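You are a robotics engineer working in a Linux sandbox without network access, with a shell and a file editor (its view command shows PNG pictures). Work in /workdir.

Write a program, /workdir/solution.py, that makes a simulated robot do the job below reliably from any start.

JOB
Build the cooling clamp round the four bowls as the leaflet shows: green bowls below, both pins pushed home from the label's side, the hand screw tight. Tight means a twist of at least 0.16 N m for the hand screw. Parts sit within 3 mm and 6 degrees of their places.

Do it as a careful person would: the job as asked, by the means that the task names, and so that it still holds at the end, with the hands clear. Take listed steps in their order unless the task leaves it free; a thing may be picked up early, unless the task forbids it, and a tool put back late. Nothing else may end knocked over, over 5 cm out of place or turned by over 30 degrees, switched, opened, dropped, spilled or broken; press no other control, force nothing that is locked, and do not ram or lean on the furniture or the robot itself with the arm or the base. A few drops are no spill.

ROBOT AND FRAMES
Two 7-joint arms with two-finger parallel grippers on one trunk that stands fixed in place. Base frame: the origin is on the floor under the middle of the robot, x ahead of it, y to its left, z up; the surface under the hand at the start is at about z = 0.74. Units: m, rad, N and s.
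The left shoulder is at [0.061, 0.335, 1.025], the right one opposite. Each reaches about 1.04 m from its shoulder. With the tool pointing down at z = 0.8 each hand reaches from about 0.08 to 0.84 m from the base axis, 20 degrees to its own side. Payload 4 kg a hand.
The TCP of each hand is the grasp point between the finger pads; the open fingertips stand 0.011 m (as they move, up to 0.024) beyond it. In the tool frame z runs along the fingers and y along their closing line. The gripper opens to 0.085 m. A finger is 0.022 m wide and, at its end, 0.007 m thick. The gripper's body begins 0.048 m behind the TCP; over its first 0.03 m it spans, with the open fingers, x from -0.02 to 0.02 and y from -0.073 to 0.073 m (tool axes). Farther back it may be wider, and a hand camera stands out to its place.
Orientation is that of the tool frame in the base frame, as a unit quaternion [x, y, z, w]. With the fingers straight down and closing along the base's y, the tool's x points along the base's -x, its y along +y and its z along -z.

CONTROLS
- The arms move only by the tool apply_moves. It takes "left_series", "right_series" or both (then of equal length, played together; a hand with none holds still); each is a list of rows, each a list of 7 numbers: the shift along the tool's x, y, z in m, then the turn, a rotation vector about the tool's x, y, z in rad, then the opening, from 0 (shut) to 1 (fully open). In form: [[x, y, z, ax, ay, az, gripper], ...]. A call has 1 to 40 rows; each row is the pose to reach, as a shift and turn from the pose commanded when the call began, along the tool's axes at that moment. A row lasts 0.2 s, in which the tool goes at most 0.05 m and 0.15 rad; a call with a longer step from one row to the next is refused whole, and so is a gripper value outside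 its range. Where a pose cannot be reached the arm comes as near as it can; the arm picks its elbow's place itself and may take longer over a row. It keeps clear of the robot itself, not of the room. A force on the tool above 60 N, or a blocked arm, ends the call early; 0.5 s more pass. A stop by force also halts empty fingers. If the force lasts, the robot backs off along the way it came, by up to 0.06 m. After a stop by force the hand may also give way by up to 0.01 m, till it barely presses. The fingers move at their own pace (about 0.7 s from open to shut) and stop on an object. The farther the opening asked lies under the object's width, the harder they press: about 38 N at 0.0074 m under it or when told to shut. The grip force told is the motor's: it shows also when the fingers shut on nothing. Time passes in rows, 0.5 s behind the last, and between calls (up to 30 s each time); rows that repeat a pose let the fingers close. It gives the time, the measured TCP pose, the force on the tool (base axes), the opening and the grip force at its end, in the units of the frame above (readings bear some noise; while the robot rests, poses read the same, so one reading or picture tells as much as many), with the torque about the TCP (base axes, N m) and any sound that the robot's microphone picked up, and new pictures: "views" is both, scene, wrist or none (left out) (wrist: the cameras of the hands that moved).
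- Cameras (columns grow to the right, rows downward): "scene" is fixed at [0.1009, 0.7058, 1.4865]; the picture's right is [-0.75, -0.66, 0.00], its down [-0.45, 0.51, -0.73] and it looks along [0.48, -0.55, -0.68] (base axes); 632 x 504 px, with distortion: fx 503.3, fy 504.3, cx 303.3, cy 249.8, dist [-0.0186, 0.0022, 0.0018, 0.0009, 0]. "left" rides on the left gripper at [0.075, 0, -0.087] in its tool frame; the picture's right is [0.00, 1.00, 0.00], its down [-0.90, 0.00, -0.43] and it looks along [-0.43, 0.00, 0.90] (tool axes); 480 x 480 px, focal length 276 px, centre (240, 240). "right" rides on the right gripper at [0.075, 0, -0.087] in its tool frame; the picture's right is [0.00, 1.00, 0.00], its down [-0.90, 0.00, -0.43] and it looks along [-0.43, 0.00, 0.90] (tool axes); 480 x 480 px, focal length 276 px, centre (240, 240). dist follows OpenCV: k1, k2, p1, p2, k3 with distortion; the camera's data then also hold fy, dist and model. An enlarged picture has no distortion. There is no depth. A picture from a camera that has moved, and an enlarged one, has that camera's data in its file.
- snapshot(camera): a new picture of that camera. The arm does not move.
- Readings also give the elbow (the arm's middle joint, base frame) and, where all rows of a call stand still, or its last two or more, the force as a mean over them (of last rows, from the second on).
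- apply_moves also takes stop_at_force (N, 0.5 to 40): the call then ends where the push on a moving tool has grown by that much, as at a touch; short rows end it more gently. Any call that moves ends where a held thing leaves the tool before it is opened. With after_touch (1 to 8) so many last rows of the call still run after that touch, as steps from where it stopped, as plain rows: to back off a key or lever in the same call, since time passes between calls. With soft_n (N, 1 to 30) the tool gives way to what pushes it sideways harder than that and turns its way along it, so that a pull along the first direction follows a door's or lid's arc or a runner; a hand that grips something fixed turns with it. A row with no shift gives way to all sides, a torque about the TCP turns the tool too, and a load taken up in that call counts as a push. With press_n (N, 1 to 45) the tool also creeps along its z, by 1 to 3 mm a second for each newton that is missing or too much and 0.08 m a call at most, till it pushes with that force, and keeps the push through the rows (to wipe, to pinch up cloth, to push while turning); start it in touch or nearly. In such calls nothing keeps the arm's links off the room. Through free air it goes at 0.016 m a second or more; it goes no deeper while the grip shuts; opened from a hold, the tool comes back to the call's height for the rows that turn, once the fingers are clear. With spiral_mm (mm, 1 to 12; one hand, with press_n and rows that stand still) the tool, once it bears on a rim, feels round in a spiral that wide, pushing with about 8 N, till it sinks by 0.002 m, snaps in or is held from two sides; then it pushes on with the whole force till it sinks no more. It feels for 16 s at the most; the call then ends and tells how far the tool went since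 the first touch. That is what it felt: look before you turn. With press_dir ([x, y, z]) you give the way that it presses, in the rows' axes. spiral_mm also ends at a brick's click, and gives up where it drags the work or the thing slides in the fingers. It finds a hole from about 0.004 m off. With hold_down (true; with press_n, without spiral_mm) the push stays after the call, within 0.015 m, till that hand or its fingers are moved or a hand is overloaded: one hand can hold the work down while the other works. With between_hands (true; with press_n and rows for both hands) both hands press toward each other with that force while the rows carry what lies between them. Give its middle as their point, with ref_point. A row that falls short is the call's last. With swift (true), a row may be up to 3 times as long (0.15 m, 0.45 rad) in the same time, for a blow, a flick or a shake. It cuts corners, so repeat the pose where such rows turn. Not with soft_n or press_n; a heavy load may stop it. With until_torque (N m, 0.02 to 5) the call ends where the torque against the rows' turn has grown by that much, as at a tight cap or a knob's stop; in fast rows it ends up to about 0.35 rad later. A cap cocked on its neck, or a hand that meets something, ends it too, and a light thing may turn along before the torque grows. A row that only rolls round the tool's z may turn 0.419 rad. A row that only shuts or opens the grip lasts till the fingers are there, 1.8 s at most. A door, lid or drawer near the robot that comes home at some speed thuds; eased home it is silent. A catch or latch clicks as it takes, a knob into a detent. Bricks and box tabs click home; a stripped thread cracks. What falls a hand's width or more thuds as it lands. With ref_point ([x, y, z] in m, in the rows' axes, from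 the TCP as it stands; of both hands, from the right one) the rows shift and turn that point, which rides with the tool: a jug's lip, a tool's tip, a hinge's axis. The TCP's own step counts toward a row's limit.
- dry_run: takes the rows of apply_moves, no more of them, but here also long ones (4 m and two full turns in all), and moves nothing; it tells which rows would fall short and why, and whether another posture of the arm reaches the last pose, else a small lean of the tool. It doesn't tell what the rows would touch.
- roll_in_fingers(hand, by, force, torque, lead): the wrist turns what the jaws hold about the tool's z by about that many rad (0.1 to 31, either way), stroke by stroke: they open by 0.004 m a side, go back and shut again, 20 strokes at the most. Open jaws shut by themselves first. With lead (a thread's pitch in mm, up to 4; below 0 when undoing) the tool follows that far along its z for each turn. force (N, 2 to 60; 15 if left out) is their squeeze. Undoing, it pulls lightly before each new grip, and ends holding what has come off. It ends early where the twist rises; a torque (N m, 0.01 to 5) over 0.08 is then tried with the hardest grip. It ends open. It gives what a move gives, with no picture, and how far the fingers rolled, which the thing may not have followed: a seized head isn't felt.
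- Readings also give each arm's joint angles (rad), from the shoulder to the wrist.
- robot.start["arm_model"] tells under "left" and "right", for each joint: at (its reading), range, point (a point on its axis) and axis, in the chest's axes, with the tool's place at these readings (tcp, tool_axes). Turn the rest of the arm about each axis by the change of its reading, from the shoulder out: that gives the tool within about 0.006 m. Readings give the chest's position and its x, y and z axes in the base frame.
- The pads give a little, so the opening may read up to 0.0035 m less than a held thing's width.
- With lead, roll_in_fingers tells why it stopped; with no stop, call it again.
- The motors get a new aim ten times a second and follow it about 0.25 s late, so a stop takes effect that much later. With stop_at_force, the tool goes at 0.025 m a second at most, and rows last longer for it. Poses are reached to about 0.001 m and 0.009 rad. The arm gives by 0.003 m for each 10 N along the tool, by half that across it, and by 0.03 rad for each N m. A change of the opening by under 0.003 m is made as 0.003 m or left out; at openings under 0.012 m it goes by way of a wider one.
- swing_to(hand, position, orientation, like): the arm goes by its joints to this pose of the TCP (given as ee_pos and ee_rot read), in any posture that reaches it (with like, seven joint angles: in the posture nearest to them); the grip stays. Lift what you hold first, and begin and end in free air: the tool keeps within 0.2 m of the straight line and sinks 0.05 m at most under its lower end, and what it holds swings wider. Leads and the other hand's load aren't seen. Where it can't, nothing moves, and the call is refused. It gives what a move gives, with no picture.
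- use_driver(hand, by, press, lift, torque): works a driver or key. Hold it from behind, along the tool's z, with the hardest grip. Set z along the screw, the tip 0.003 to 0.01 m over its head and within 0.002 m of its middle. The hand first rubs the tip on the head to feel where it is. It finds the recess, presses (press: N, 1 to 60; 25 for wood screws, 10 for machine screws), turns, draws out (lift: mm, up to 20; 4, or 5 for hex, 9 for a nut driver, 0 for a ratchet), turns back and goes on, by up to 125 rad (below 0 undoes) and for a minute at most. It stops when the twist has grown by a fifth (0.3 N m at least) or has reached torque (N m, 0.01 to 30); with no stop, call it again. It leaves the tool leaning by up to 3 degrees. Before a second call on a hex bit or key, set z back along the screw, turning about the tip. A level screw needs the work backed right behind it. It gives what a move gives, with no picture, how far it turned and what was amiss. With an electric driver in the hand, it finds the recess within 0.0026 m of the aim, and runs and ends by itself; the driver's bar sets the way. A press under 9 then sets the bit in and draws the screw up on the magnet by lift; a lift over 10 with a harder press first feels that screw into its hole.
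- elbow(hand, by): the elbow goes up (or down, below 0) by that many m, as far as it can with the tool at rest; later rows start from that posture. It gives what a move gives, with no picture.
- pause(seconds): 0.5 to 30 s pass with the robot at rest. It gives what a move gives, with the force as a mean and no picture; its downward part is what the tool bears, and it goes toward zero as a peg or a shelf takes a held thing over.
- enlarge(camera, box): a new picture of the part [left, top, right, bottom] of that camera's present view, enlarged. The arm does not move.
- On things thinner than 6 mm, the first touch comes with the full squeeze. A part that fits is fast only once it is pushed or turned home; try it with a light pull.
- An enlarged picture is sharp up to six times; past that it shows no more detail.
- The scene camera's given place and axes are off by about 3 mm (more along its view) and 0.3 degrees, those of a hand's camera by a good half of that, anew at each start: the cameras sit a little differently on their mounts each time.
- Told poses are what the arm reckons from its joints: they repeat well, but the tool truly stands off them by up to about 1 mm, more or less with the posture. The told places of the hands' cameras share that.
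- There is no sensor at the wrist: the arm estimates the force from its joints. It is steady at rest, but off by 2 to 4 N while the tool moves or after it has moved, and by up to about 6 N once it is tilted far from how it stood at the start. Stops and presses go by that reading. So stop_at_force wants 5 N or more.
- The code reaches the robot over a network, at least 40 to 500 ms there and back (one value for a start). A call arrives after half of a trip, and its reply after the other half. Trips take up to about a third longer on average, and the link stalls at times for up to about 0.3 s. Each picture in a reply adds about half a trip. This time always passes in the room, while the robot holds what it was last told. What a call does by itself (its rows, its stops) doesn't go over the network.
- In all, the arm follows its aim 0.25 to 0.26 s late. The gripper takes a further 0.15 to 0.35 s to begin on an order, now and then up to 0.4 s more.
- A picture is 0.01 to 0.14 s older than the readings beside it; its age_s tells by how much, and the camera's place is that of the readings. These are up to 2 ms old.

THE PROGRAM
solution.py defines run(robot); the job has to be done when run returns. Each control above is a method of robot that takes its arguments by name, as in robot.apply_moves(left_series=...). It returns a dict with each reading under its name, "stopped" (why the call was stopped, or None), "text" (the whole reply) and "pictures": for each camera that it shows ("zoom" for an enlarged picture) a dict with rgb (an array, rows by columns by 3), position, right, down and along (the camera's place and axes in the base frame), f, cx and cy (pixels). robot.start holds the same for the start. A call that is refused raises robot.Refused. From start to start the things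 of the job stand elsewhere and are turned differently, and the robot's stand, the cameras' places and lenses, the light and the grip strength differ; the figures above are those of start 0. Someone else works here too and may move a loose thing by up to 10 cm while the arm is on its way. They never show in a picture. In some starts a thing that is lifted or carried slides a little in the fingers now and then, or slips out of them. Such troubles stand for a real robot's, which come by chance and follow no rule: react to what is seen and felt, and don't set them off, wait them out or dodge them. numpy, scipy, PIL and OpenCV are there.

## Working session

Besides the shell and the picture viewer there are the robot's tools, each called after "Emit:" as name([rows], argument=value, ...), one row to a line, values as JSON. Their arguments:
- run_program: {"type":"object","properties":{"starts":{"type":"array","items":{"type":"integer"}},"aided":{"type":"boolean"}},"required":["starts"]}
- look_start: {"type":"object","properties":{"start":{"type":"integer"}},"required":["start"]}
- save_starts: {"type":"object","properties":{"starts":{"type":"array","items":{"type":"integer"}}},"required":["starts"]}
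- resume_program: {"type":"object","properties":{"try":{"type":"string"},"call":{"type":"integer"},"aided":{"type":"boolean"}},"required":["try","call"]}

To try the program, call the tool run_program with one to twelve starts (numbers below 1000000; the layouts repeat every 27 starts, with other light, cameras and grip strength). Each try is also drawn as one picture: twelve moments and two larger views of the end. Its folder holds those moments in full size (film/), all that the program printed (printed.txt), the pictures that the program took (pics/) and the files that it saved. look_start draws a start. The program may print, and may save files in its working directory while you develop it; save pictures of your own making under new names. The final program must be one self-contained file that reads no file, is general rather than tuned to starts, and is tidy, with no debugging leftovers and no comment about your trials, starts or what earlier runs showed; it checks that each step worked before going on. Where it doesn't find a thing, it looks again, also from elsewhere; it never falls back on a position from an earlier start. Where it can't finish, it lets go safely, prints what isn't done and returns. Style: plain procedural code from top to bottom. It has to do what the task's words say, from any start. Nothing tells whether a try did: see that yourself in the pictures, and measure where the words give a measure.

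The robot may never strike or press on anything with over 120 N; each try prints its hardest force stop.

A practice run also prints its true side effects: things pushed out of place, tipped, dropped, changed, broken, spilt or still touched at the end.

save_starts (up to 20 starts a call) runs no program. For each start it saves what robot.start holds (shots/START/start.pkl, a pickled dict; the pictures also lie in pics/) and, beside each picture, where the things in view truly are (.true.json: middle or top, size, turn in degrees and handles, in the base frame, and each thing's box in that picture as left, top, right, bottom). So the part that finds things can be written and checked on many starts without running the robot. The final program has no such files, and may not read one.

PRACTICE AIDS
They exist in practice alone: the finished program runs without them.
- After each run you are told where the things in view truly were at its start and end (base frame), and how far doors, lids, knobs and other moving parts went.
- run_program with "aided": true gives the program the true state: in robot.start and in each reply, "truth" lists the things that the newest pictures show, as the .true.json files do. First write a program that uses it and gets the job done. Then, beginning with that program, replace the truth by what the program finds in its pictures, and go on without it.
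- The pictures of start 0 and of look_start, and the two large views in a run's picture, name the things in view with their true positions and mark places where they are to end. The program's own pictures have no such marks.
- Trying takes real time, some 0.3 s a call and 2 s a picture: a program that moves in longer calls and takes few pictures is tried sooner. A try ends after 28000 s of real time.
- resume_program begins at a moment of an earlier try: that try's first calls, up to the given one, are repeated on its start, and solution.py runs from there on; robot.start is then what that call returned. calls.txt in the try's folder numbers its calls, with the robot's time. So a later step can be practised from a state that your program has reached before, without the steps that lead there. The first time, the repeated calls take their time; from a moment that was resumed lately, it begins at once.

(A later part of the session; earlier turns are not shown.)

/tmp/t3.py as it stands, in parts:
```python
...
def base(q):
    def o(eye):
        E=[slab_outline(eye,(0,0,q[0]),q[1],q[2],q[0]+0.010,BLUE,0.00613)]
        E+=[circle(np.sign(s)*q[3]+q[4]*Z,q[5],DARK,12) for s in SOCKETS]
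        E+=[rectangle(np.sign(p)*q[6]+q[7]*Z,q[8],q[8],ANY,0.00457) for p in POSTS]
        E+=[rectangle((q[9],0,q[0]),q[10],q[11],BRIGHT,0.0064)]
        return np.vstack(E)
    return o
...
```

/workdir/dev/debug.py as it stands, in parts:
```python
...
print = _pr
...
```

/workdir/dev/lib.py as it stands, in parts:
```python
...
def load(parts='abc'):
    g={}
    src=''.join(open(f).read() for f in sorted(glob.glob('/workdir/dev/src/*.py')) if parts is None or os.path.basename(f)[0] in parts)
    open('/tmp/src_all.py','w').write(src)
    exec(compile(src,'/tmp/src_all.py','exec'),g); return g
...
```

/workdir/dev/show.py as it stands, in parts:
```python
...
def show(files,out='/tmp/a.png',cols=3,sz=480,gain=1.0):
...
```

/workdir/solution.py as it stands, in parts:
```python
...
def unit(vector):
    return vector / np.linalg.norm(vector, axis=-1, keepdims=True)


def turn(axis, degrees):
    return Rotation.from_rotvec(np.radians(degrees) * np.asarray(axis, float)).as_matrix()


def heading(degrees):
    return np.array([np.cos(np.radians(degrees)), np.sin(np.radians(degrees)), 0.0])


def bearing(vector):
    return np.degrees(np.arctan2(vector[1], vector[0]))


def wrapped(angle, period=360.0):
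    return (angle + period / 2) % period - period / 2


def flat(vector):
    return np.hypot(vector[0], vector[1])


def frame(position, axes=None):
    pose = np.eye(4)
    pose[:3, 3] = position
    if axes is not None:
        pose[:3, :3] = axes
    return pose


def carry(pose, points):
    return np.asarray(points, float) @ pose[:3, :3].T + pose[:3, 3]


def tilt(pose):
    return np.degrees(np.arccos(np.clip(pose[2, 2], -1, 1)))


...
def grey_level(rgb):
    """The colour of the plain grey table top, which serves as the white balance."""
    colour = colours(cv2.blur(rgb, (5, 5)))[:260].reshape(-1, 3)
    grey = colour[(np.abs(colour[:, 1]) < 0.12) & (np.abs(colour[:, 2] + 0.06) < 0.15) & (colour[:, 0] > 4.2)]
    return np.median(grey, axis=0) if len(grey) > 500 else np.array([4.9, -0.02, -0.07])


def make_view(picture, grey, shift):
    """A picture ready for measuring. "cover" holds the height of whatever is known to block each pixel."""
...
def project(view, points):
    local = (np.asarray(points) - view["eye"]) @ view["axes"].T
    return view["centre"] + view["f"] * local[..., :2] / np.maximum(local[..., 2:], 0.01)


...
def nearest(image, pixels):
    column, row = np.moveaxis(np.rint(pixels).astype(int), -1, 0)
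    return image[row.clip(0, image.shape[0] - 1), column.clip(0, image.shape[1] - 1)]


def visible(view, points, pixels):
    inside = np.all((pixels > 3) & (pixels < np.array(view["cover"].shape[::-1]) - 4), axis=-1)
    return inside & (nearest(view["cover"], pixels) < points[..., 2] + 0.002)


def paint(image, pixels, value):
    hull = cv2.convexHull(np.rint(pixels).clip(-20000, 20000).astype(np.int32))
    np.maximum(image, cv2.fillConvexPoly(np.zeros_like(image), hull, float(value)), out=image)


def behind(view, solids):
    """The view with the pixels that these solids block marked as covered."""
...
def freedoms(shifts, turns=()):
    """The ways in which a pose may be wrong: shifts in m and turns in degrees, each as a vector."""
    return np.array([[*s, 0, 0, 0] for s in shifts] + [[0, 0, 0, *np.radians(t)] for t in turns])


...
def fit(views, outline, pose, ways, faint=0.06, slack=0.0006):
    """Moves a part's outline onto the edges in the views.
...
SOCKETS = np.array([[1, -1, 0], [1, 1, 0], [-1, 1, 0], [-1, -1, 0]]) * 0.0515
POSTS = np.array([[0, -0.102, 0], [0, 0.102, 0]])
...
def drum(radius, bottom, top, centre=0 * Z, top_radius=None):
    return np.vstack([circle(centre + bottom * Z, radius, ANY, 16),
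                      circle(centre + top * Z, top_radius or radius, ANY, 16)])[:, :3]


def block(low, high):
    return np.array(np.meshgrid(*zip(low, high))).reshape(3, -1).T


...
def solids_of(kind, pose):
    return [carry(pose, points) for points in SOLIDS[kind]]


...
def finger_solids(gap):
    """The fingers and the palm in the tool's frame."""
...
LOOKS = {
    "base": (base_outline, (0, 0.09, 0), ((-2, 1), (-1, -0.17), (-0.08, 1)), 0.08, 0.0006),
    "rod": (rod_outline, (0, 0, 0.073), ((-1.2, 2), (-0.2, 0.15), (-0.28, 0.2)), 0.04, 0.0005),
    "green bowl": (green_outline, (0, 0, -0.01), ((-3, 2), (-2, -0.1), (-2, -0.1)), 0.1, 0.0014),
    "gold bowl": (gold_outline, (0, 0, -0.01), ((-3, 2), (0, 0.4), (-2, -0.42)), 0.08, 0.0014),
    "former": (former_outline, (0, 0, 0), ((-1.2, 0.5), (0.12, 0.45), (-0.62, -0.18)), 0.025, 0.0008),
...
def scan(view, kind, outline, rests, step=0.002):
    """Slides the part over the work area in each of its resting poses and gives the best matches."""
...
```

```bash
cd /workdir; cut -c1-230 runs/012_start0/printed.txt | grep -v truth | head -48; python3 -c "
import json
for s in (0,):
  for t in json.load(open('shots/8/pics/000_left.true.json'))['things']:
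    if 'leaf' in t['name']: print(t)"
```

```text
389.5 r  err [-0.5  0.7 -0.4] [-5.  3. -3.] at [0.4812, -0.2193, 0.981] F [-0.8, 3.2, -1.2] T [-0.39, -0.25, -0.18] gap 0.0336 0.0  
391.9 r  err [ 0.6 -0.6 -0.3] [-4.  3. -1.] at [0.4823, -0.2206, 0.8211] F [-1.8, 2.1, 0.3] T [-0.34, -0.29, -0.11] gap 0.0336 0.0  
394.2 r  err [0.3 0.3 0.1] [-1. -1.  6.] at [0.482, -0.2197, 0.7815] F [-2.0, 2.1, 0.8] T [-0.34, -0.35, -0.02] gap 0.0336 0.0  
396.6 r grip err [0.5 0.3 0.3] [-1. -1.  6.] at [0.4822, -0.2197, 0.7817] F [-2.5, 2.2, 0.1] T [-0.34, -0.47, -0.02] gap 0.0129 37.5  
398.7 r  err [ 1.  -0.2 -0. ] [-1. -1.  6.] at [0.4827, -0.2202, 0.8014] F [-1.5, 4.2, -1.1] T [-0.61, -0.31, -0.24] gap 0.0129 37.3  
402.8 r  err [ 1.  -0.1  0.2] [-1. -1.  6.] at [0.4427, -0.2201, 0.9416] F [-3.2, 2.3, -0.6] T [-0.41, -0.54, -0.23] gap 0.0129 37.9  
404.8 r  err [-0.2 -0.1 -0.2] [-1. -1.  6.] at [0.4425, -0.0726, 0.9362] F [-0.2, 1.2, -0.3] T [-0.15, -0.03, -0.15] gap 0.0129 37.6  
407.1 r  err [ 0.2 -0.1 -0.2] [-1. -1.  6.] at [0.4629, -0.0726, 0.8762] F [-2.0, 2.7, 0.0] T [-0.38, -0.31, -0.05] gap 0.0129 37.2  
411.4 l  err [ 1.3  0.9 -0.1] [ 4. -7.  0.] at [0.5463, 0.0914, 0.9701] F [3.0, 0.1, -1.4] T [-0.1, 0.43, -0.13] gap 0.0512 0.1  
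413.3 l  err [-0.6 -0.4  0.1] [-2.  2.  1.] at [0.5444, 0.0401, 0.9003] F [1.0, -0.5, -1.9] T [-0.2, 0.18, -0.02] gap 0.0512 0.1  
415.4 l  err [-0.2 -0.2  0.1] [-2.  2.  1.] at [0.5448, 0.0403, 0.8703] F [1.8, 0.1, -1.6] T [-0.1, 0.23, -0.13] gap 0.0512 0.1  
417.6 l grip err [ 0.  -0.2  0.4] [-2.  2.  1.] at [0.545, 0.0403, 0.8706] F [2.8, 0.3, -1.2] T [-0.11, 0.34, -0.27] gap 0.0319 37.6  
419.7 l hold err [ 0.1 -0.1  0.2] [-9.  0.  1.] at [0.5451, 0.0404, 0.8704] F [-2.9, 6.0, 21.0] T [-0.13, 0.56, -0.28] gap 0.0319 38.0  
423.3 r  err [-1.9  0.1 -0.5] [0. 1. 8.] at [0.4698, -0.0724, 0.8759] F [-6.4, 2.8, -0.1] T [-0.36, -0.38, -0.13] gap 0.0129 37.8  
   other [0.5451, 0.0403, 0.8703] [-2.4, 5.8, 20.6]
425.6 r  err [-6.1  0.4  0.3] [-1.  3.  6.] at [0.4746, -0.0721, 0.8767] F [-14.9, 2.0, 1.9] T [-0.53, -0.44, -0.25] gap 0.0129 37.8  
   other [0.5452, 0.0402, 0.8702] [-2.4, 5.2, 19.5]
427.9 r  err [-5.9  0.4  0.2] [-2.  5. 10.] at [0.4838, -0.0721, 0.8766] F [-14.4, 2.1, 0.9] T [-0.37, -0.36, -0.22] gap 0.0129 37.5  
   other [0.5453, 0.0401, 0.8701] [-1.5, 5.5, 20.3]
430.2 r  err [-6.3  0.3 -0.4] [-4.  5.  7.] at [0.4924, -0.0722, 0.876] F [-14.3, -0.3, 0.7] T [-0.29, -0.35, -0.12] gap 0.0129 37.8  
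   other [0.5466, 0.0405, 0.8681] [-0.5, 5.0, 19.8]
432.3 r  err [-5.7  0.3 -0.5] [-2.  5. 10.] at [0.502, -0.0722, 0.8759] F [-14.0, 1.4, 3.1] T [-0.44, -0.22, -0.16] gap 0.0129 38.0  
   other [0.5467, 0.0405, 0.8681] [-0.3, 4.8, 19.8]
434.5 r  err [-6.5  0.2 -0.2] [-4.  7.  9.] at [0.5102, -0.0723, 0.8762] F [-15.4, 0.2, 1.9] T [-0.36, -0.25, -0.03] gap 0.0129 37.3  
   other [0.5468, 0.0404, 0.868] [-0.1, 5.2, 20.6]
437.0 r  err [-10.    0.   -0.1] [-5. 13. 11.] at [0.5127, -0.0725, 0.8763] F [-20.4, 0.8, 3.9] T [-0.69, -0.07, -0.09] gap 0.0129 38.1  
440.7 r grip err [-9.9  0.   0.2] [-4. 11.  9.] at [0.5128, -0.0725, 0.8766] F [-1.1, 3.7, -1.0] T [-0.64, -0.31, -0.09] gap 0.0305 0.1  
442.8 r  err [-0.2  0.4  0.1] [-1. -1.  4.] at [0.5025, -0.0721, 0.9565] F [-2.2, 2.3, -1.1] T [-0.24, -0.36, -0.22] gap 0.0305 0.1  
444.9 l grip err [ -0.2  -0.7 -16.5] [ 9.  0. -0.] at [0.5449, 0.0397, 0.8539] F [1.4, -0.2, -1.3] T [-0.12, 0.22, -0.09] gap 0.0496 0.0  
447.0 l  err [0.1 0.5 0.5] [0. 0. 0.] at [0.545, 0.0402, 0.9544] F [1.8, -0.4, -3.3] T [-0.23, 0.25, -0.14] gap 0.0496 0.1  
450.9 r  err [-0.8 -1.   0. ] [ 0. -2. -2.] at [0.4992, -0.401, 1.03] F [-0.2, -0.2, -2.2] T [-0.12, 0.15, 0.0] gap 0.0305 0.0  
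455.2 l  err [-0.4  0.7 -1.2] [ 2.  0. -4.] at [0.4996, 0.3807, 1.0288] F [0.6, -0.4, -2.6] T [0.06, 0.06, -0.1] gap 0.0496 0.0  
459.5 l  err [ 2.3 -1.3  2. ] [-7. -1.  5.] at [0.484, -0.1563, 0.9834] F [2.1, -0.7, -2.0] T [0.04, 0.2, -0.03] gap 0.0336 0.1  
461.8 l  err [-0.8  1.3  0.8] [ 0.  3. -2.] at [0.4809, -0.1537, 0.8222] F [0.5, 0.1, -3.3] T [-0.02, -0.1, -0.1] gap 0.0336 0.0  
464.1 l  err [-0.5  0.8  0.6] [ 0.  3. -2.] at [0.4812, -0.1542, 0.782] F [2.3, 0.7, -2.7] T [-0.08, 0.19, -0.16] gap 0.0336 0.1  
466.4 l grip err [-0.4  0.7  0.7] [ 0.  3. -2.] at [0.4813, -0.1543, 0.7821] F [2.7, -0.1, -2.5] T [-0.01, 0.26, -0.2] gap 0.0129 38.0  
468.4 l  err [-0.9  1.4  0.9] [ 0.  3. -2.] at [0.4808, -0.1536, 0.8023] F [1.9, -0.1, -2.5] T [-0.03, 0.1, -0.17] gap 0.0129 38.9  
472.6 l  err [0.3 0.3 1.3] [ 0.  3. -2.] at [0.442, -0.1547, 0.9427] F [1.1, -2.2, -0.9] T [0.24, 0.13, -0.09] gap 0.0129 37.6  
475.5 l  err [0.  0.8 2.1] [ 0.  3. -2.] at [0.4427, 0.1333, 0.9385] F [2.1, 0.3, -1.2] T [0.04, 0.24, -0.1] gap 0.0129 37.8  
477.8 l  err [-0.3  0.6  1.5] [ 0.  3. -2.] at [0.4624, 0.1331, 0.8779] F [1.6, -0.5, -2.3] T [0.02, 0.13, -0.02] gap 0.0129 38.0  
482.1 r  err [ 0.2  0.1 -0.2] [-0.  5.  1.] at [0.5452, -0.0304, 0.97] F [-1.2, -0.1, -2.1] T [0.35, 0.18, -0.16] gap 0.0515 0.0  
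483.9 r  err [ 0.6  0.  -0.3] [-0. -3.  2.] at [0.5456, 0.0195, 0.8999] F [-0.6, -0.5, -0.8] T [0.16, 0.18, 0.02] gap 0.0515 0.1  
486.0 r  err [ 0.3 -0.1 -0.4] [-0. -3.  2.] at [0.5453, 0.0194, 0.8698] F [-0.8, -0.2, -1.2] T [0.12, 0.16, -0.05] gap 0.0515 0.1  
488.4 r grip err [ 1.9 -0.6  0.2] [  3. -10.   5.] at [0.5469, 0.0189, 0.8704] F [2.6, 0.0, -2.6] T [0.18, 0.22, 0.18] gap 0.0325 37.3  
490.5 r hold err [ 1.9 -0.6  0.1] [  9. -17.   7.] at [0.5469, 0.0189, 0.8703] F [-3.5, -5.7, 19.1] T [0.3, 0.2, 0.21] gap 0.0319 37.9  
493.8 l  err [-2.4 -0.1  1.7] [-0.  7. -8.] at [0.4693, 0.1324, 0.8781] F [-4.2, -2.4, -2.6] T [0.05, 0.08, -0.21] gap 0.0129 37.7  
   other [0.5473, 0.0192, 0.8701] [-2.6, -4.1, 17.5]
496.1 l  err [-6.7 -0.3  1.1] [  2.  15. -10.] at [0.474, 0.1322, 0.8775] F [-14.1, -0.7, -1.3] T [-0.2, -0.03, -0.21] gap 0.0129 37.8  
{'name': 'cooling clamp leaflet', 'centre': [0.89, 0.18, 0.873], 'size': [0.42, 0.193, 0.265], 'yaw': -90.0, 'tilt': 0, 'foot_top_z': [0.74, 1.005], 'box': [99, 343, 340, 470]}
```

```bash
cd /workdir; cat > dev/src/d_motion.py <<'E'


# ---------------------------------------------------------------- readings and cameras

HANDS = ("left", "right")
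SIDE = {"left": 1, "right": -1}


def other(hand):
    return HANDS[hand == "left"]


def command(name, **arguments):
    reply = getattr(state["robot"], name)(**arguments)
    state["reading"].update(reply)
    return reply


def tool_pose(hand):
    reading = state["reading"]
    return frame(reading[hand + "_ee_pos"], Rotation.from_quat(reading[hand + "_ee_rot"]).as_matrix())


def finger_gap(hand):
    return state["reading"][hand + "_finger_gap"]


def force_on(hand):
    return np.array(state["reading"][hand + "_ft_force"])


def hand_view(hand, picture):
    camera, tool = state["camera"][hand], tool_pose(hand)
    view = make_view(picture, camera["grey"], tool[:3, :3] @ camera["shift"])
    return behind(view, [carry(tool, points) for points in finger_solids(finger_gap(hand))])


def calibrate_camera(hand, picture):
    """Finds where the camera really sits from where it sees the open finger pads."""
    tool, grey = tool_pose(hand), grey_level(picture["rgb"])
    view = make_view(picture, grey, 0)
    seen, support = fit([view], pads_outline, tool, freedoms(0.005 * np.eye(3), [0.5 * view["axes"][2]]))
    shift = (tool[:3, 3] - seen[:3, 3]) @ tool[:3, :3] if support > 0.75 else np.zeros(3)
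    state["camera"][hand] = {"grey": grey, "shift": shift, "f": view["f"], "centre": view["centre"],
                             "eye": carry(np.linalg.inv(tool), view["eye"]) + shift,
                             "axes": view["axes"] @ tool[:3, :3]}
    return support > 0.75


def look(hand, points=None, margin=0.01):
    """A new view from the hand's camera, enlarged round the points if any are given."""
    if points is None:
        return hand_view(hand, command("snapshot", camera=hand)["pictures"][hand])
    camera = state["camera"][hand]
    local = carry(np.linalg.inv(tool_pose(hand)), np.vstack(points))
    pixels = project(camera, local).clip(0, 480)
    border = margin * camera["f"] / np.linalg.norm(local - camera["eye"], axis=1).min()
    size = int(np.clip(np.ptp(pixels, axis=0).max() + 2 * border, 80, 480))
    left, top = (int(np.clip(c - size / 2, 0, 480 - size)) for c in (pixels.min(0) + pixels.max(0)) / 2)
    reply = command("enlarge", camera=hand, box=[left, top, left + size, top + size])
    return hand_view(hand, reply["pictures"]["zoom"])


# ---------------------------------------------------------------- moving the arms

def tool_axes(yaw, pitch=0.0, roll=0.0):
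    """Fingers straight down, then rolled, pitched so that they point ahead, and turned by the yaw."""
    return turn(Z, yaw) @ turn(Y, -pitch) @ turn(X, roll) @ np.diag([-1.0, 1.0, -1.0])


def lean_and_yaw(hand, pose):
    """Splits the tool's orientation into a lean and a yaw within the range of that hand's wrist."""
    lean = np.cross(-Z, pose[:3, 2])
    lean *= np.arccos(np.clip(-pose[2, 2], -1, 1)) / (np.linalg.norm(lean) + 1e-9)
    upright = Rotation.from_rotvec(-lean).apply(-pose[:3, 0])
    return lean, wrapped(bearing(upright) - 110 * SIDE[hand]) + 110 * SIDE[hand]


def between(hand, start, end, share):
    (lean_a, yaw_a), (lean_b, yaw_b) = lean_and_yaw(hand, start), lean_and_yaw(hand, end)
    axes = Rotation.from_rotvec(lean_a + share * (lean_b - lean_a)).as_matrix()
    return frame(start[:3, 3] + share * (end[:3, 3] - start[:3, 3]), axes @ tool_axes(yaw_a + share * (yaw_b - yaw_a)))


def line(hand, start, end, step, turn_step=7.0):
    """Poses along the straight way from start to end, without the start."""
    (lean_a, yaw_a), (lean_b, yaw_b) = lean_and_yaw(hand, start), lean_and_yaw(hand, end)
    angle = abs(yaw_b - yaw_a) + np.degrees(np.linalg.norm(lean_b - lean_a))
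    count = 1 + int(max(np.linalg.norm(end[:3, 3] - start[:3, 3]) / step, angle / turn_step))
    return [between(hand, start, end, (i + 1) / count) for i in range(count)]


def rows_for(hand, poses):
    back = np.linalg.inv(tool_pose(hand))
    return [[*move[:3, 3], *Rotation.from_matrix(move[:3, :3]).as_rotvec(), state["opening"][hand]]
            for move in (back @ pose for pose in poses)]


def glide(hand, *poses, step=0.035, **options):
    """Moves in straight lines through the poses. Gives the reason if the robot stopped on the way."""
    path = [tool_pose(hand)]
    for pose in poses:
        path += line(hand, path[-1], pose, step)
    size = 24 if step > 0.01 else 36
    for first in range(1, len(path), size):
        stretch = path[first:first + size]
        stretch = (line(hand, tool_pose(hand), stretch[0], max(step, 0.02)) + stretch[1:])[:39]
        stopped = command("apply_moves", **{hand + "_series": rows_for(hand, stretch + stretch[-1:])}, **options)["stopped"]
        if stopped:
            return stopped
    return None


def settle(hand, pose):
    """Goes to a pose nearby, and corrects once more if the arm ends up beside it."""
    for _ in range(2):
        glide(hand, pose, step=0.012)
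        miss = np.linalg.inv(tool_pose(hand)) @ pose
        if np.linalg.norm(miss[:3, 3]) < 0.0006 and Rotation.from_matrix(miss[:3, :3]).magnitude() < 0.006:
            break


def raised(pose, height):
    return frame(height * Z) @ pose


def set_gap(hand, gap):
    state["opening"][hand] = float(np.clip(gap / 0.085, 0, 1))
    command("apply_moves", **{hand + "_series": [[0.0] * 6 + [state["opening"][hand]]] * 4})


def from_shoulder(hand, pose):
    """The vector from the shoulder to the middle of the wrist."""
    return carry(pose, (0, 0, -0.3095)) - state["shoulder"][hand]


def strain(hand, pose):
    """A cost that grows toward the ends of the arm's reach and of the wrist's turn; infinite beyond them."""
    arm = from_shoulder(hand, pose)
    length = np.linalg.norm(arm)
    yaw = SIDE[hand] * (lean_and_yaw(hand, pose)[1] - np.clip(bearing(arm), -50, 50))
    if not 0.275 < length < 0.728 or not -35 < yaw < 270:
        return np.inf
    return max(0, length - 0.66) / 0.03 + max(0, 0.36 - length) / 0.04 + max(0, -10 - yaw) / 15


def within_reach(hand, pose):
    """The pose, shifted as little as needed to lie well inside the arm's reach."""
    arm = from_shoulder(hand, pose)
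    near, far = (np.sqrt(max(length ** 2 - arm[2] ** 2, 0)) for length in (0.31, 0.725))
    return frame((np.clip(flat(arm), near, far) - flat(arm)) * unit(arm * [1, 1, 0])) @ pose


# ---------------------------------------------------------------- keeping clear of things

CELL, CORNER = 0.002, np.array([0.1, -0.75])


def built_solids(kinds=None):
    return [points for kind, place in state["built"] if kinds is None or kind in kinds
            for points in solids_of(kind, state["base"] @ place)]


def obstacles(without=None):
    """The solids of everything known on the table, but for one loose thing."""
    solids = list(state["holders"])
    if state["base"] is not None:
        solids += solids_of("base", state["base"]) + built_solids()
    return solids + [points for thing in state["things"] if thing is not without
                     for points in solids_of(thing["kind"], thing["pose"])]


def height_map(solids, ground):
    heights = np.full((850, 500), ground, np.float32)
    for points in solids:
        paint(heights, (points[:, :2] - CORNER) / CELL, points[:, 2].max())
    return heights


def widened(heights, margin):
    size = 2 * round(margin / CELL) + 1
    return cv2.dilate(heights, cv2.getStructuringElement(cv2.MORPH_ELLIPSE, (size, size)))


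def depth_in(heights, points):
    """How far the lowest of the points lies under the height map."""
    return np.max(nearest(heights, (points[:, :2] - CORNER) / CELL) - points[:, 2])


def hand_points(gap, load=()):
    """Points all over the gripper, its camera and the solids that it carries, in the tool's frame."""
    solids = finger_solids(gap) + [block((0.03, -0.046, -0.125), (0.098, 0.046, -0.083)),
                                   drum(0.046, -0.2, -0.085), *load]
    shares = np.linspace(0, 1, 5)[:, None, None, None]
    points = np.vstack([(solid[:, None] * shares + solid[None, ::2] * (1 - shares)).reshape(-1, 3) for solid in solids])
    return np.unique(np.round(points / 0.001), axis=0) * 0.001


def best_option(options, gap, solids, ground, approach=0.0):
    """Picks from (cost, hand, tool pose) one that the arm reaches with room all round the hand."""
    heights = height_map(solids, ground)
    margins = [widened(heights, margin) for margin in (0.002, 0.004, 0.008, 0.012)]
    points = hand_points(gap)
    points = np.vstack([points - back * Z for back in np.unique([0, approach / 2, approach])])
    ranked = []
    for cost, hand, pose in options:
        cost += max(strain(hand, pose), strain(hand, raised(pose @ frame(-approach * Z), 0.02)))
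        if np.isfinite(cost):
            world = carry(pose, points)
            tight = sum(depth_in(margin, world) > 0 for margin in margins)
            ranked.append((cost + (0, 0.7, 2.5, 5, 10 + 1000 * depth_in(heights, world))[tight], hand, pose))
    for cost, hand, pose in sorted(ranked, key=lambda option: option[0])[:6]:
        way = [within_reach(hand, raised(p, 0.06)) for p in line(hand, tool_pose(hand), pose, 0.15, 40)] + [pose]
        if cost < 18 and "short" not in command("dry_run", **{hand + "_series": rows_for(hand, way)})["text"]:
            return hand, pose
    raise RuntimeError("no hand gets there")


def travel(hand, goal):
    """Goes up as far as the things on the way need, across, and down to the goal."""
    load = state["load"][hand]
    points = hand_points(max(finger_gap(hand), 0.085 * state["opening"][hand]),
                         solids_of(load["kind"], load["pose"]) if load else ())
    heights = widened(height_map(obstacles(), state["board"] + 0.02), 0.018) + 0.012
    start = tool_pose(hand)
    way = [start] + [within_reach(hand, pose) for pose in line(hand, start, goal, 0.012, 3)[:-1]] + [goal]
    needed = np.array([pose[2, 3] + depth_in(heights, carry(pose, points)) for pose in way])
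    cruise = np.minimum(np.maximum.accumulate(needed), np.maximum.accumulate(needed[::-1])[::-1])
    cruise = cv2.dilate(cruise[None], np.ones((1, 7)))[0]
    way = [within_reach(hand, raised(pose, max(0, height - pose[2, 3]))) for pose, height in zip(way, cruise)]
    stopped = glide(hand, *way[:-1:2], way[-1], goal, step=0.026 if load else 0.035)
    check_load(hand)
    if stopped or np.linalg.norm(tool_pose(hand)[:3, 3] - goal[:3, 3]) > 0.015:
        raise RuntimeError(f"the {hand} hand did not get where it was sent")


def park(hand):
    """Takes the hand up and to its own side, out of the other one's way."""
    middle = 0.0 if state["base"] is None else state["base"][1, 3]
    if SIDE[hand] * (tool_pose(hand)[1, 3] - middle) < 0.25 or tool_pose(hand)[2, 3] < state["board"] + 0.2:
        travel(hand, frame((0.52, middle + 0.38 * SIDE[hand], state["board"] + 0.28), tool_axes(45 * SIDE[hand])))
E
cat > dev/src/e_stock.py <<'E'


# ---------------------------------------------------------------- keeping track of the loose parts

COUNT = {"rod": 4, "green bowl": 2, "gold bowl": 2, "former": 1, "yoke": 1, "pin": 2, "screw": 1}
GOOD_FIT = {"base": 0.6, "rod": 0.7, "green bowl": 0.7, "gold bowl": 0.7, "former": 0.75, "yoke": 0.7,
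            "pin": 0.7, "screw": 0.75}


def spun(height, axes, first, last, step):
    return [frame(height * Z, turn(Z, angle) @ axes) for angle in np.arange(first, last, step)]


def resting_ways(kind):
    """How a part may be standing or lying: (name, outline, poses), the usual way first."""
    board, upright, outline = state["board"], np.eye(3), LOOKS[kind][0]
    if kind == "base":
        return [("upright", outline, spun(board + 0.01, upright, -45, 46, 3))]
    if kind == "rod":
        return [("upright", standing_rod_outline, [frame(board * Z)])]
    if kind == "former":
        return [("upright", outline, [frame((board + 0.056) * Z)])]
    if kind == "yoke":
        return [("upright", outline, spun(board + 0.014, upright, -90, 90, 3))]
    if kind == "pin":
        return [("lying", outline, spun(board + 0.013, turn(Y, -90), 0, 360, 12))]
    if kind == "screw":
        return [("upright", outline, spun(board + 0.046, upright, 0, 60, 15))]
    return [("upright", outline, [frame((board + 0.0325) * Z)])]


def loose_ways(kind, pose, reach):
    """The ways in which a part at rest may be off its supposed pose."""
    if kind in ("green bowl", "gold bowl"):
        return freedoms(reach * np.diag([1, 1, 1.5]), [7 * X, 7 * Y])
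    if kind == "pin":
        return freedoms(reach * np.diag([1, 1, 0.6]), [8 * Z, 2 * np.cross(pose[:3, 2], Z)])
    if kind == "former":
        return freedoms(reach * np.diag([1, 1, 1.5]), [2 * X, 2 * Y])
    return freedoms(reach * np.diag([1, 1, 0.3]), {"yoke": [3 * Z], "screw": [10 * Z], "rod": []}[kind])


def middle_of(kind, pose):
    return np.vstack(solids_of(kind, pose)).mean(0)


def missing(kind):
    placed = sum(name == kind for name, _ in state["built"])
    return COUNT[kind] - placed - sum(thing["kind"] == kind for thing in state["things"])


def in_sight(view, kind, outline, pose):
    """The share of a part's outline that the view can show."""
    points = carry(pose, outline(carry(np.linalg.inv(pose), view["eye"]))[:, :3])
    return visible(view, points, project(view, points)).mean()


def measure(views, thing, reach):
    """Fits a loose thing to the views. Gives its pose, or None if it isn't there."""
    kind, outline = thing["kind"], thing["outline"]
    views = [behind(view, obstacles(thing)[len(state["holders"]):]) for view in views]
    pose, support = fit_part(views, kind, thing["pose"], loose_ways(kind, thing["pose"], reach), outline)
    shows = in_sight(views[-1], kind, outline, pose) > 0.5
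    return pose if shows and support > GOOD_FIT[kind] else None


def take_stock(hand, kinds):
    """Forgets the things that have left their places in the hand's view, and looks there for missing ones."""
    view = look(hand)
    kinds = list(kinds)
    for thing in list(state["things"]):
        shows = in_sight(behind(view, obstacles(thing)), thing["kind"], thing["outline"], thing["pose"]) > 0.8
        if shows and measure([view], thing, 0.002) is None:
            state["things"] = [t for t in state["things"] if t is not thing]
            kinds.append(thing["kind"])
    for kind in COUNT:
        for way, outline, rests in resting_ways(kind) if kind in kinds else ():
            known = behind(view, obstacles()[len(state["holders"]):])
            matches = scan(known, kind, outline, rests, 0.004 if kind == "yoke" else 0.002) if missing(kind) else []
            for score, pose in matches:
                thing = {"kind": kind, "way": way, "outline": outline, "pose": pose}
                if missing(kind) and score > 0.45 and measure([view], thing, 0.004) is not None:
                    thing["pose"] = measure([look(hand, solids_of(kind, pose))], thing, 0.004)
                    if thing["pose"] is not None:
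                        state["things"].append(thing)
    return view


def lookouts():
    """Hands and poses from which the cameras, between them, see the whole work area."""
    middle = state["base"][:3, 3] if state["base"] is not None else np.array([0.55, 0.08, 0])
    stands = [("right", 0.05, -0.27), ("left", 0.02, 0.0), ("left", 0.05, 0.34), ("right", 0.05, -0.41),
              ("left", 0.05, 0.47), ("right", 0.02, -0.13), ("left", 0.02, 0.18), ("right", -0.08, -0.3),
              ("right", -0.08, -0.05), ("left", -0.08, 0.3)]
    return [(hand, within_reach(hand, frame((middle[0] + x, middle[1] + y, state["board"] + 0.3),
                                            tool_axes(90 * SIDE[hand])))) for hand, x, y in stands]


def go_to_lookout(hand, pose):
    park(other(hand))
    state["opening"][hand] = 1.0
    travel(hand, pose)


def search(kind):
    """A loose part of this kind with an enlarged view of it from above, looking wherever need be."""
    for _ in range(2):
        stands = lookouts()
        hints = [thing["pose"] for thing in state["things"] if thing["kind"] == kind] or state["last seen"].get(kind)
        if hints:
            y = max((pose[1, 3] for pose in hints), key=lambda y: -abs(y - state["base"][1, 3]))
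            stands.sort(key=lambda stand: abs(stand[1][1, 3] - y) + 0.8 * abs(stand[1][0, 3] - stands[0][1][0, 3]))
        for hand, pose in stands:
            go_to_lookout(hand, pose)
            view = take_stock(hand, [kind])
            things = [thing for thing in state["things"] if thing["kind"] == kind
                      and in_sight(view, kind, thing["outline"], thing["pose"]) > 0.7]
            for thing in sorted(things, key=lambda t: flat(t["pose"][:3, 3] - state["base"][:3, 3])):
                overhead = look(hand, solids_of(kind, thing["pose"]))
                pose = measure([overhead], thing, 0.003)
                if pose is not None:
                    thing["pose"] = pose
                    return thing, overhead
    raise LookupError(f"no loose {kind} can be found")


# ---------------------------------------------------------------- keeping track of the base

def find_base(view):
    _, outline, rests = resting_ways("base")[0]
    view = behind(view, [])
    for _, pose in scan(view, "base", outline, rests, 0.004)[:3]:
        pose, support = fit_base([view], pose, 0.005)
        if support > 0.7 and in_sight(view, "base", outline, pose) > 0.5:
            return pose
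    return None


def fit_base(views, pose, reach):
    blocking = solids_of("base", pose)[1:5] + [points for kind, place in state["built"]
                                               for points in solids_of(kind, pose @ place)]
    views = [behind(view, blocking) for view in views]
    return fit_part(views, "base", pose, freedoms([reach * X, reach * Y, 0.3 * reach * Z], [400 * reach * Z]))


def search_base():
    stands = lookouts()
    for hand, pose in stands[1:2] + stands[5:7] + stands:
        if state["load"][hand] or state["load"][other(hand)] and state["base"] is None:
            continue
        go_to_lookout(hand, pose)
        pose = find_base(look(hand))
        if pose is not None:
            state["base"] = pose
            return
    raise LookupError("the base cannot be found")


def update_base(views):
    """Takes the base's pose from the views, and tells whether they show it where it was."""
    pose, support = fit_base(views, state["base"], 0.004)
    if support > GOOD_FIT["base"]:
        state["base"] = pose
    return support > GOOD_FIT["base"]
E
cat > dev/src/f_steps.py <<'E'


# ---------------------------------------------------------------- picking parts up

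# For each kind of part: the opening with which to come, and the least and most gap while it is held.
GAPS = {"rod": (0.032, 0.007, 0.013), "green bowl": (0.0255, 0.003, 0.016), "gold bowl": (0.0255, 0.003, 0.016),
        "former": (0.06, 0.031, 0.04), "yoke": (0.054, 0.028, 0.036), "pin": (0.032, 0.0095, 0.016),
        "screw": (0.062, 0.031, 0.043)}


def levelled(pose):
    """The pose without its turn about its own axis."""
    lean = np.cross(Z, pose[:3, 2])
    return frame(pose[:3, 3], turn(lean / (np.linalg.norm(lean) + 1e-9), tilt(pose)))


def grasp_options(thing):
    """The ways to take hold of a thing: (cost, hand, tool pose)."""
    kind, pose = thing["kind"], thing["pose"]
    options = []
    for hand in HANDS:
        side = SIDE[hand]
        if kind == "rod":
            holds = [(abs(yaw) / 40, frame(0.068 * Z, tool_axes(yaw, 20))) for yaw in range(-90, 91, 15)]
        elif kind == "former":
            holds = [(abs(yaw) / 60, frame(-0.002 * Z, tool_axes(yaw, 12))) for yaw in range(-120, 121, 15)]
        elif kind == "screw":
            holds = [(0, frame(0.007 * Z, tool_axes(yaw, 15))) for yaw in range(0, 360, 60)]
            holds = [(abs(lean_and_yaw(hand, pose @ hold)[1]) / 60, hold @ frame(-0.002 * X)) for _, hold in holds]
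        elif kind == "yoke":
            holds = [(abs(pitch + 25) / 10, frame(-0.0075 * Z, tool_axes(yaw, pitch)) @ frame(-0.021 * Z))
                     for yaw in (90, -90) for pitch in (-25, -35)]
        elif kind == "pin":
            level = frame(0 * Z, np.linalg.inv(pose[:3, :3]) @ pin_axes(pose))
            holds = [(abs(pitch - 25) / 10, level @ frame((-0.0115, 0, -0.0062), tool_axes(0, pitch)) @ frame(-0.0233 * Z))
                     for pitch in (25, 10)]
        else:
            pose = levelled(pose)
            holds = [(abs(wrapped(angle - 180)) / 120,
                      frame(0.062 * heading(angle) + 0.0005 * Z, tool_axes(angle - 90 * side, 0, -48 * side))
                      @ frame(-0.0015 * Z)) for angle in range(0, 360, 10)]
        far_side = side * (pose[1, 3] - state["base"][1, 3]) < (0.06 if hand == "right" else -0.06)
        options += [(cost + 3 * far_side, hand, pose @ hold) for cost, hold in holds]
    return options


def pin_axes(pose):
    """Axes with x along a pin toward its tip and y level."""
    across = unit(np.cross(Z, -pose[:3, 2]))
    return np.array([-pose[:3, 2], across, np.cross(-pose[:3, 2], across)]).T


def plan_grasp(thing, hands):
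    ground = min(state["board"], np.vstack(solids_of(thing["kind"], thing["pose"]))[:, 2].min())
    options = [option for option in grasp_options(thing) if option[1] in hands]
    return best_option(options, GAPS[thing["kind"]][0], obstacles(thing), ground - 0.004, 0.04)


def check_load(hand):
    load = state["load"][hand]
    if load and not GAPS[load["kind"]][1] < finger_gap(hand) < GAPS[load["kind"]][2]:
        state["load"][hand] = None
        state["last seen"][load["kind"]] = [tool_pose(hand)]
        raise RuntimeError(f"the {load['kind']} is not in the fingers")


def held_pose(hand):
    return tool_pose(hand) @ state["load"][hand]["pose"]


def fetch(kind, hands=HANDS):
    """Finds a part, takes it and lifts it a little. Gives the hand that holds it."""
    thing, overhead = search(kind)
    hand, grasp = plan_grasp(thing, hands)
    park(other(hand))
    state["opening"][hand] = GAPS[kind][0] / 0.085
    travel(hand, within_reach(hand, raised(grasp @ frame((-0.03, 0, -0.06)), 0.015)))
    close = look(hand, solids_of(kind, thing["pose"]))
    pose = measure([close], thing, 0.004)
    pose = pose if pose is None else measure([overhead, close], {**thing, "pose": pose}, 0.002)
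    if pose is None:
        raise RuntimeError(f"the {kind} is no longer where it was")
    grasp = pose @ np.linalg.inv(thing["pose"]) @ grasp
    thing["pose"] = pose

    glide(hand, grasp @ frame(-0.04 * Z), step=0.02)
    settle(hand, grasp @ frame(-0.032 * Z))
    if glide(hand, grasp, step=0.004, stop_at_force=10):
        glide(hand, grasp @ frame(-0.05 * Z), step=0.015)
        raise RuntimeError(f"something is in the way of the {kind}")
    set_gap(hand, 0)
    if not GAPS[kind][1] < finger_gap(hand) < GAPS[kind][2]:
        set_gap(hand, GAPS[kind][0])
        glide(hand, grasp @ frame(-0.05 * Z), step=0.015)
        raise RuntimeError(f"the fingers missed the {kind}")

    in_hand = np.linalg.inv(tool_pose(hand)) @ pose
    if "bowl" not in kind:
        in_hand = centred_between_pads(kind, in_hand)
    state["things"] = [t for t in state["things"] if t is not thing]
    state["load"][hand] = {"kind": kind, "pose": in_hand, "origin": tool_pose(hand)}
    glide(hand, raised(tool_pose(hand), 0.04), step=0.008)
    check_load(hand)
    return hand


def centred_between_pads(kind, in_hand):
    """Closing fingers bring a part's axis into their middle plane."""
    axis = in_hand[:3, 1 if kind == "yoke" else 2]
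    swing = np.cross(axis, unit(axis * [1, 0, 1]))
    return frame(in_hand[:3, 3] * [1, 0, 1], Rotation.from_rotvec(swing).as_matrix() @ in_hand[:3, :3])


def measure_load(hand, view):
    """Finds from the view how the part sits in the fingers now. Tells whether it could."""
    load, tool = state["load"][hand], tool_pose(hand)
    kind = load["kind"]
    x, y, z = tool[:3, :3].T
    lever = load["pose"][:3, 3] - (0, 0, 0.012)

    def ways(shift, swing):
        extra = {"screw": [10 * held_pose(hand)[:3, 2]], "yoke": [0.5 * Z], "former": [1 * x], "pin": [1 * Z]}
        turns = extra.get(kind, [3 * x, 3 * z] if "bowl" in kind else [0.5 * x])
        swung = [*np.radians(swing) * tool[:3, :3] @ np.cross(Y, lever), *np.radians(swing) * y]
        return np.vstack([freedoms([shift * x, shift * z, (0.002 if "bowl" in kind else 0.0005) * y], turns), swung])

    fits = [fit_part([view], kind, held_pose(hand), ways(*spread)) for spread in ((0.0012, 1), (0.004, 4), (0.01, 9))]
    pose, support = fits[int(np.argmax([support - 0.06 * i for i, (_, support) in enumerate(fits)]))]
    if support > 0.55:
        load["pose"] = np.linalg.inv(tool) @ pose
    return support > 0.55


def look_at_load(hand, margin=0.015):
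    return look(hand, solids_of(state["load"][hand]["kind"], held_pose(hand)), margin)


def past_load(hand, view):
    return behind(view, solids_of(state["load"][hand]["kind"], held_pose(hand)))


# ---------------------------------------------------------------- bringing parts to their places

def tool_for(hand, pose):
    """The tool's pose that puts the held part at this pose, turned about its own axis as it is now."""
    return pose @ np.linalg.inv(state["load"][hand]["pose"])


def keeping_spin(hand, pose):
    """The pose, turned about its z axis to suit the held part as it hangs now."""
    offset = np.linalg.inv(pose[:3, :3]) @ held_pose(hand)[:3, :3]
    return pose @ frame(0 * Z, turn(Z, np.degrees(np.arctan2(offset[1, 0] - offset[0, 1], offset[0, 0] + offset[1, 1]))))


def aim_for(hand, place):
    """The tool's pose that puts a round held part at a place on the base."""
    return tool_for(hand, keeping_spin(hand, state["base"] @ place))


def plan_placing(hand, place, yaw, spins=range(0, 360, 10), solids=None):
    """The tool's pose for the held part at a place on the base, with the hand's yaw near the one asked."""
    poses = [tool_for(hand, state["base"] @ place @ frame(0 * Z, turn(Z, spin))) for spin in spins]
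    wanted = yaw + bearing(state["base"][:3, 0])
    options = [(abs(lean_and_yaw(hand, pose)[1] - wanted) / 25, hand, pose) for pose in poses]
    gap = finger_gap(hand) + 0.014
    return best_option(options, gap, obstacles() if solids is None else solids, state["board"])[1]


def hover(hand, place, height, yaw, **planning):
    """Brings the held part above its place and finds the base and the part in the fingers from there."""
    for _ in range(3):
        travel(hand, raised(plan_placing(hand, place, yaw, **planning), height))
        wide = look(hand)
        measure_load(hand, look_at_load(hand))
        if update_base([past_load(hand, wide)]):
            return
        pose = find_base(past_load(hand, wide))
        if pose is None:
            park(hand)
            search_base()
            park(other(hand))
        else:
            state["base"] = pose
    raise RuntimeError("the base does not show from above the place")


def lower(hand, goal, force=9):
    """Goes down to the goal gently. Gives how far above it the tool stopped."""
    glide(hand, goal, step=0.002, stop_at_force=force)
    check_load(hand)
    return tool_pose(hand)[2, 3] - goal[2, 3]


def feel_for_hole(hand, direction, force=14):
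    rows = [[0.0] * 6 + [state["opening"][hand]]] * 5
    command("apply_moves", **{hand + "_series": rows}, press_n=force, spiral_mm=5,
            press_dir=list(direction @ tool_pose(hand)[:3, :3]))
    check_load(hand)


def let_go(hand, kind, place, retreat):
    """Opens the fingers a little, notes the part as built in, and draws the hand back."""
    set_gap(hand, finger_gap(hand) + 0.014)
    state["load"][hand] = None
    state["built"].append((kind, place))
    glide(hand, frame(retreat) @ tool_pose(hand), step=0.01)


def insert(hand, place, depth, yaw):
    """Lowers the held rod or screw into the hole whose mouth lies `depth` above its place."""
    hover(hand, place, depth + 0.012, yaw)
    for attempt in range(5):
        settle(hand, raised(aim_for(hand, place), depth + 0.005))
        measure_load(hand, look_at_load(hand))
        update_base([past_load(hand, look(hand))])
        goal = aim_for(hand, place)
        settle(hand, raised(goal, depth + 0.004))
        short = lower(hand, raised(goal, -0.002)) - 0.002
        if short > 0.6 * depth and attempt > 0:
            feel_for_hole(hand, -Z)
            short = tool_pose(hand)[2, 3] - goal[2, 3]
        if short < 0.4 * depth:
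            return
        glide(hand, raised(tool_pose(hand), depth + 0.008 - min(short, depth)), step=0.005)
    raise RuntimeError("the hole takes no part")


def inspect(hand, kind, place, ways, above=0.17):
    """Looks down at a part that has been put in. Gives its pose on the base, or None if it is not there."""
    target = carry(state["base"] @ place, (0, 0, 0))
    pitch = 12 if kind == "rod" else -20
    options = []
    for yaw in range(-120, 121, 15):
        pose = frame(target + above * Z + 0.07 * (kind == "rod") * (Z - 2 * heading(yaw)), tool_axes(yaw, pitch))
        pose = pose @ frame(-state["camera"][hand]["eye"]) @ frame(-0.03 * X * (kind != "rod"))
        options.append((abs(yaw - lean_and_yaw(hand, tool_pose(hand))[1]) / 60, hand, pose))
    pose = best_option(options, 0.085, obstacles(), state["board"])[1]
    glide(hand, raised(tool_pose(hand), 0.025))
    state["opening"][hand] = 1.0
    travel(hand, pose)
    wide = look(hand)
    if not update_base([wide]):
        search_base()
        return inspect(hand, kind, place, ways, above)
    view = look(hand, solids_of(kind, state["base"] @ place))
    blocking = solids_of("base", state["base"]) + [points for name, pose in state["built"][:-1]
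                                                   for points in solids_of(name, state["base"] @ pose)]
    pose, support = fit_part([behind(view, blocking)], kind, state["base"] @ place, ways)
    return np.linalg.inv(state["base"]) @ pose if support > 0.55 else None


# ---------------------------------------------------------------- the steps of the leaflet

def put_rod(number):
    place = frame(SOCKETS[number])
    hand = fetch("rod")
    insert(hand, place, 0.024, 0)
    let_go(hand, "rod", place, 0.03 * Z)
    return inspect(hand, "rod", place, freedoms(0.002 * np.eye(3), [2 * X, 2 * Y])) is not None


def put_bowl(number):
    kind = "green bowl" if number < 2 else "gold bowl"
    place = frame((0.0328 + 0.0042 * number) * Z)
    hand = fetch(kind)
    solids = solids_of("base", state["base"])[1:5] + built_solids(["rod"])
    hover(hand, place, 0.085 - 0.0042 * number, 100 * SIDE[hand], solids=solids)
    release = 0.003 if number == 0 else 0.02
    settle(hand, raised(aim_for(hand, place), 0.056 - 0.0042 * number))
    measure_load(hand, look_at_load(hand))
    goal = aim_for(hand, place)
    settle(hand, raised(goal, 0.054 - 0.0042 * number))
    lower(hand, raised(goal, release), 7)
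    outward = unit((tool_pose(hand)[:3, 3] - state["base"][:3, 3]) * [1, 1, 0])
    let_go(hand, kind, place, 0.035 * outward + 0.02 * Z)
    pose = inspect(hand, kind, place, freedoms(0.004 * np.eye(3), [6 * X, 6 * Y]))
    return pose is not None


def put_former(_):
    place = frame(0.074 * Z)
    hand = fetch("former")
    hover(hand, place, 0.05, 0)
    goal = aim_for(hand, place)
    settle(hand, raised(goal, 0.025))
    lower(hand, raised(goal, -0.004))
    let_go(hand, "former", place, 0.03 * Z)
    pose = inspect(hand, "former", place, freedoms(0.003 * np.eye(3), [3 * X, 3 * Y]))
    return pose is not None


def put_yoke(_):
    place = frame(0.096 * Z)
    hand = fetch("yoke")
    hover(hand, frame(-0.045 * X) @ place, 0.045, 90 * SIDE[hand], spins=(0, 180))
    place = place @ frame(0 * Z, turn(Z, 180 * (held_pose(hand)[:3, 0] @ state["base"][:3, 0] < 0)))
    for attempt in range(5):
        settle(hand, raised(tool_for(hand, state["base"] @ place), 0.042))
        measure_load(hand, look_at_load(hand))
        goal = tool_for(hand, state["base"] @ place)
        settle(hand, raised(goal, 0.038))
        short = lower(hand, raised(goal, -0.002)) - 0.002
        if short > 0.025 and attempt > 0:
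            feel_for_hole(hand, -Z)
            short = tool_pose(hand)[2, 3] - goal[2, 3]
        if short < 0.003:
            break
        glide(hand, raised(goal, 0.042), step=0.004)
    else:
        raise RuntimeError("the yoke does not go over the tenons")
    let_go(hand, "yoke", place, 0.03 * Z)
    return inspect(hand, "yoke", place, freedoms(0.002 * np.eye(3), [1 * X, 1 * Y, 1 * Z]), 0.22) is not None


def hold_clamp(hand):
    """Takes the yoke by its middle and bears down on it, so that the base stays put."""
    hold = state["base"] @ frame((0, 0, 0.0895), tool_axes(90 * SIDE[hand], -30)) @ frame(-0.021 * Z)
    state["opening"][hand] = 0.052 / 0.085
    travel(hand, raised(hold, 0.03))
    settle(hand, raised(hold, 0.02))
    glide(hand, hold, step=0.004, stop_at_force=10)
    set_gap(hand, 0)
    glide(hand, raised(tool_pose(hand), -0.009), step=0.002)


def release_clamp(hand):
    glide(hand, raised(tool_pose(hand), 0.008), step=0.002)
    set_gap(hand, 0.052)
    glide(hand, raised(tool_pose(hand), 0.04), step=0.01)


def put_pin(number):
    hand = ("right", "left")[number]
    place = frame(POSTS[number] + (-0.016, 0, 0.1), turn(Y, -90))
    fetch("pin", [hand])
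    spin = np.linalg.inv(turn(Y, -90)) @ pin_axes(held_pose(hand)).T @ held_pose(hand)[:3, :3]
    place = place @ frame(0 * Z, spin)
    hover(hand, frame(-0.058 * X) @ place, 0.004, 0, spins=(0,))
    hold_clamp(other(hand))
    ahead = state["base"][:3, 0]
    for attempt in range(4):
        settle(hand, aim_for(hand, frame((-0.052, 0, 0.001)) @ place))
        measure_load(hand, look_at_load(hand))
        update_base([past_load(hand, look(hand))])
        goal = aim_for(hand, place)
        settle(hand, frame(-0.047 * ahead) @ goal)
        glide(hand, frame(0.02 * ahead) @ goal, step=0.003, stop_at_force=30)
        check_load(hand)
        short = (goal[:3, 3] - tool_pose(hand)[:3, 3]) @ ahead
        if short < 0.02:
            break
        glide(hand, frame(-0.055 * ahead) @ goal, step=0.005)
    let_go(hand, "pin", place, 0.03 * Z - 0.015 * ahead)
    release_clamp(other(hand))
    park(other(hand))
    return inspect(hand, "pin", place, freedoms([0.005 * X, 0.002 * Y, 0.001 * Z], [2 * Z])) is not None


def put_screw(_):
    place = frame(0.125 * Z)
    hand = fetch("screw")
    insert(hand, place, 0.013, 0)
    let_go(hand, "screw", place, 0.03 * Z)
    return True


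def tighten_screw(_):
    knob = state["base"] @ frame(0.132 * Z)
    hand, grasp = best_option([(0, hand, knob @ frame(0 * Z, tool_axes(90 * SIDE[hand]))) for hand in HANDS],
                              0.06, [], state["board"], 0.03)
    park(other(hand))
    state["opening"][hand] = 0.06 / 0.085
    travel(hand, raised(grasp, 0.04))
    update_base([look(hand)])
    grasp[:2, 3] = state["base"][:2, 3]
    settle(hand, raised(grasp, 0.02))
    settle(hand, grasp)
    for _ in range(8):
        reply = command("roll_in_fingers", hand=hand, by=20, force=25, lead=1.5, torque=0.26)
        if reply["stopped"]:
            break
    set_gap(hand, 0.062)
    glide(hand, raised(tool_pose(hand), 0.05), step=0.01)
    return "torque asked for" in (reply["stopped"] or "")


def start_up(robot):
    start = robot.start
    chest = frame(start["chest position"], np.transpose(start["chest axes"]))
    state.update(robot=robot, reading=dict(start), camera={}, base=None, things=[], built=[], holders=[],
                 load=dict.fromkeys(HANDS), opening=dict.fromkeys(HANDS, 1.0), board=0.752,
                 area=((0.3, 0.84), (-0.6, 0.75)),
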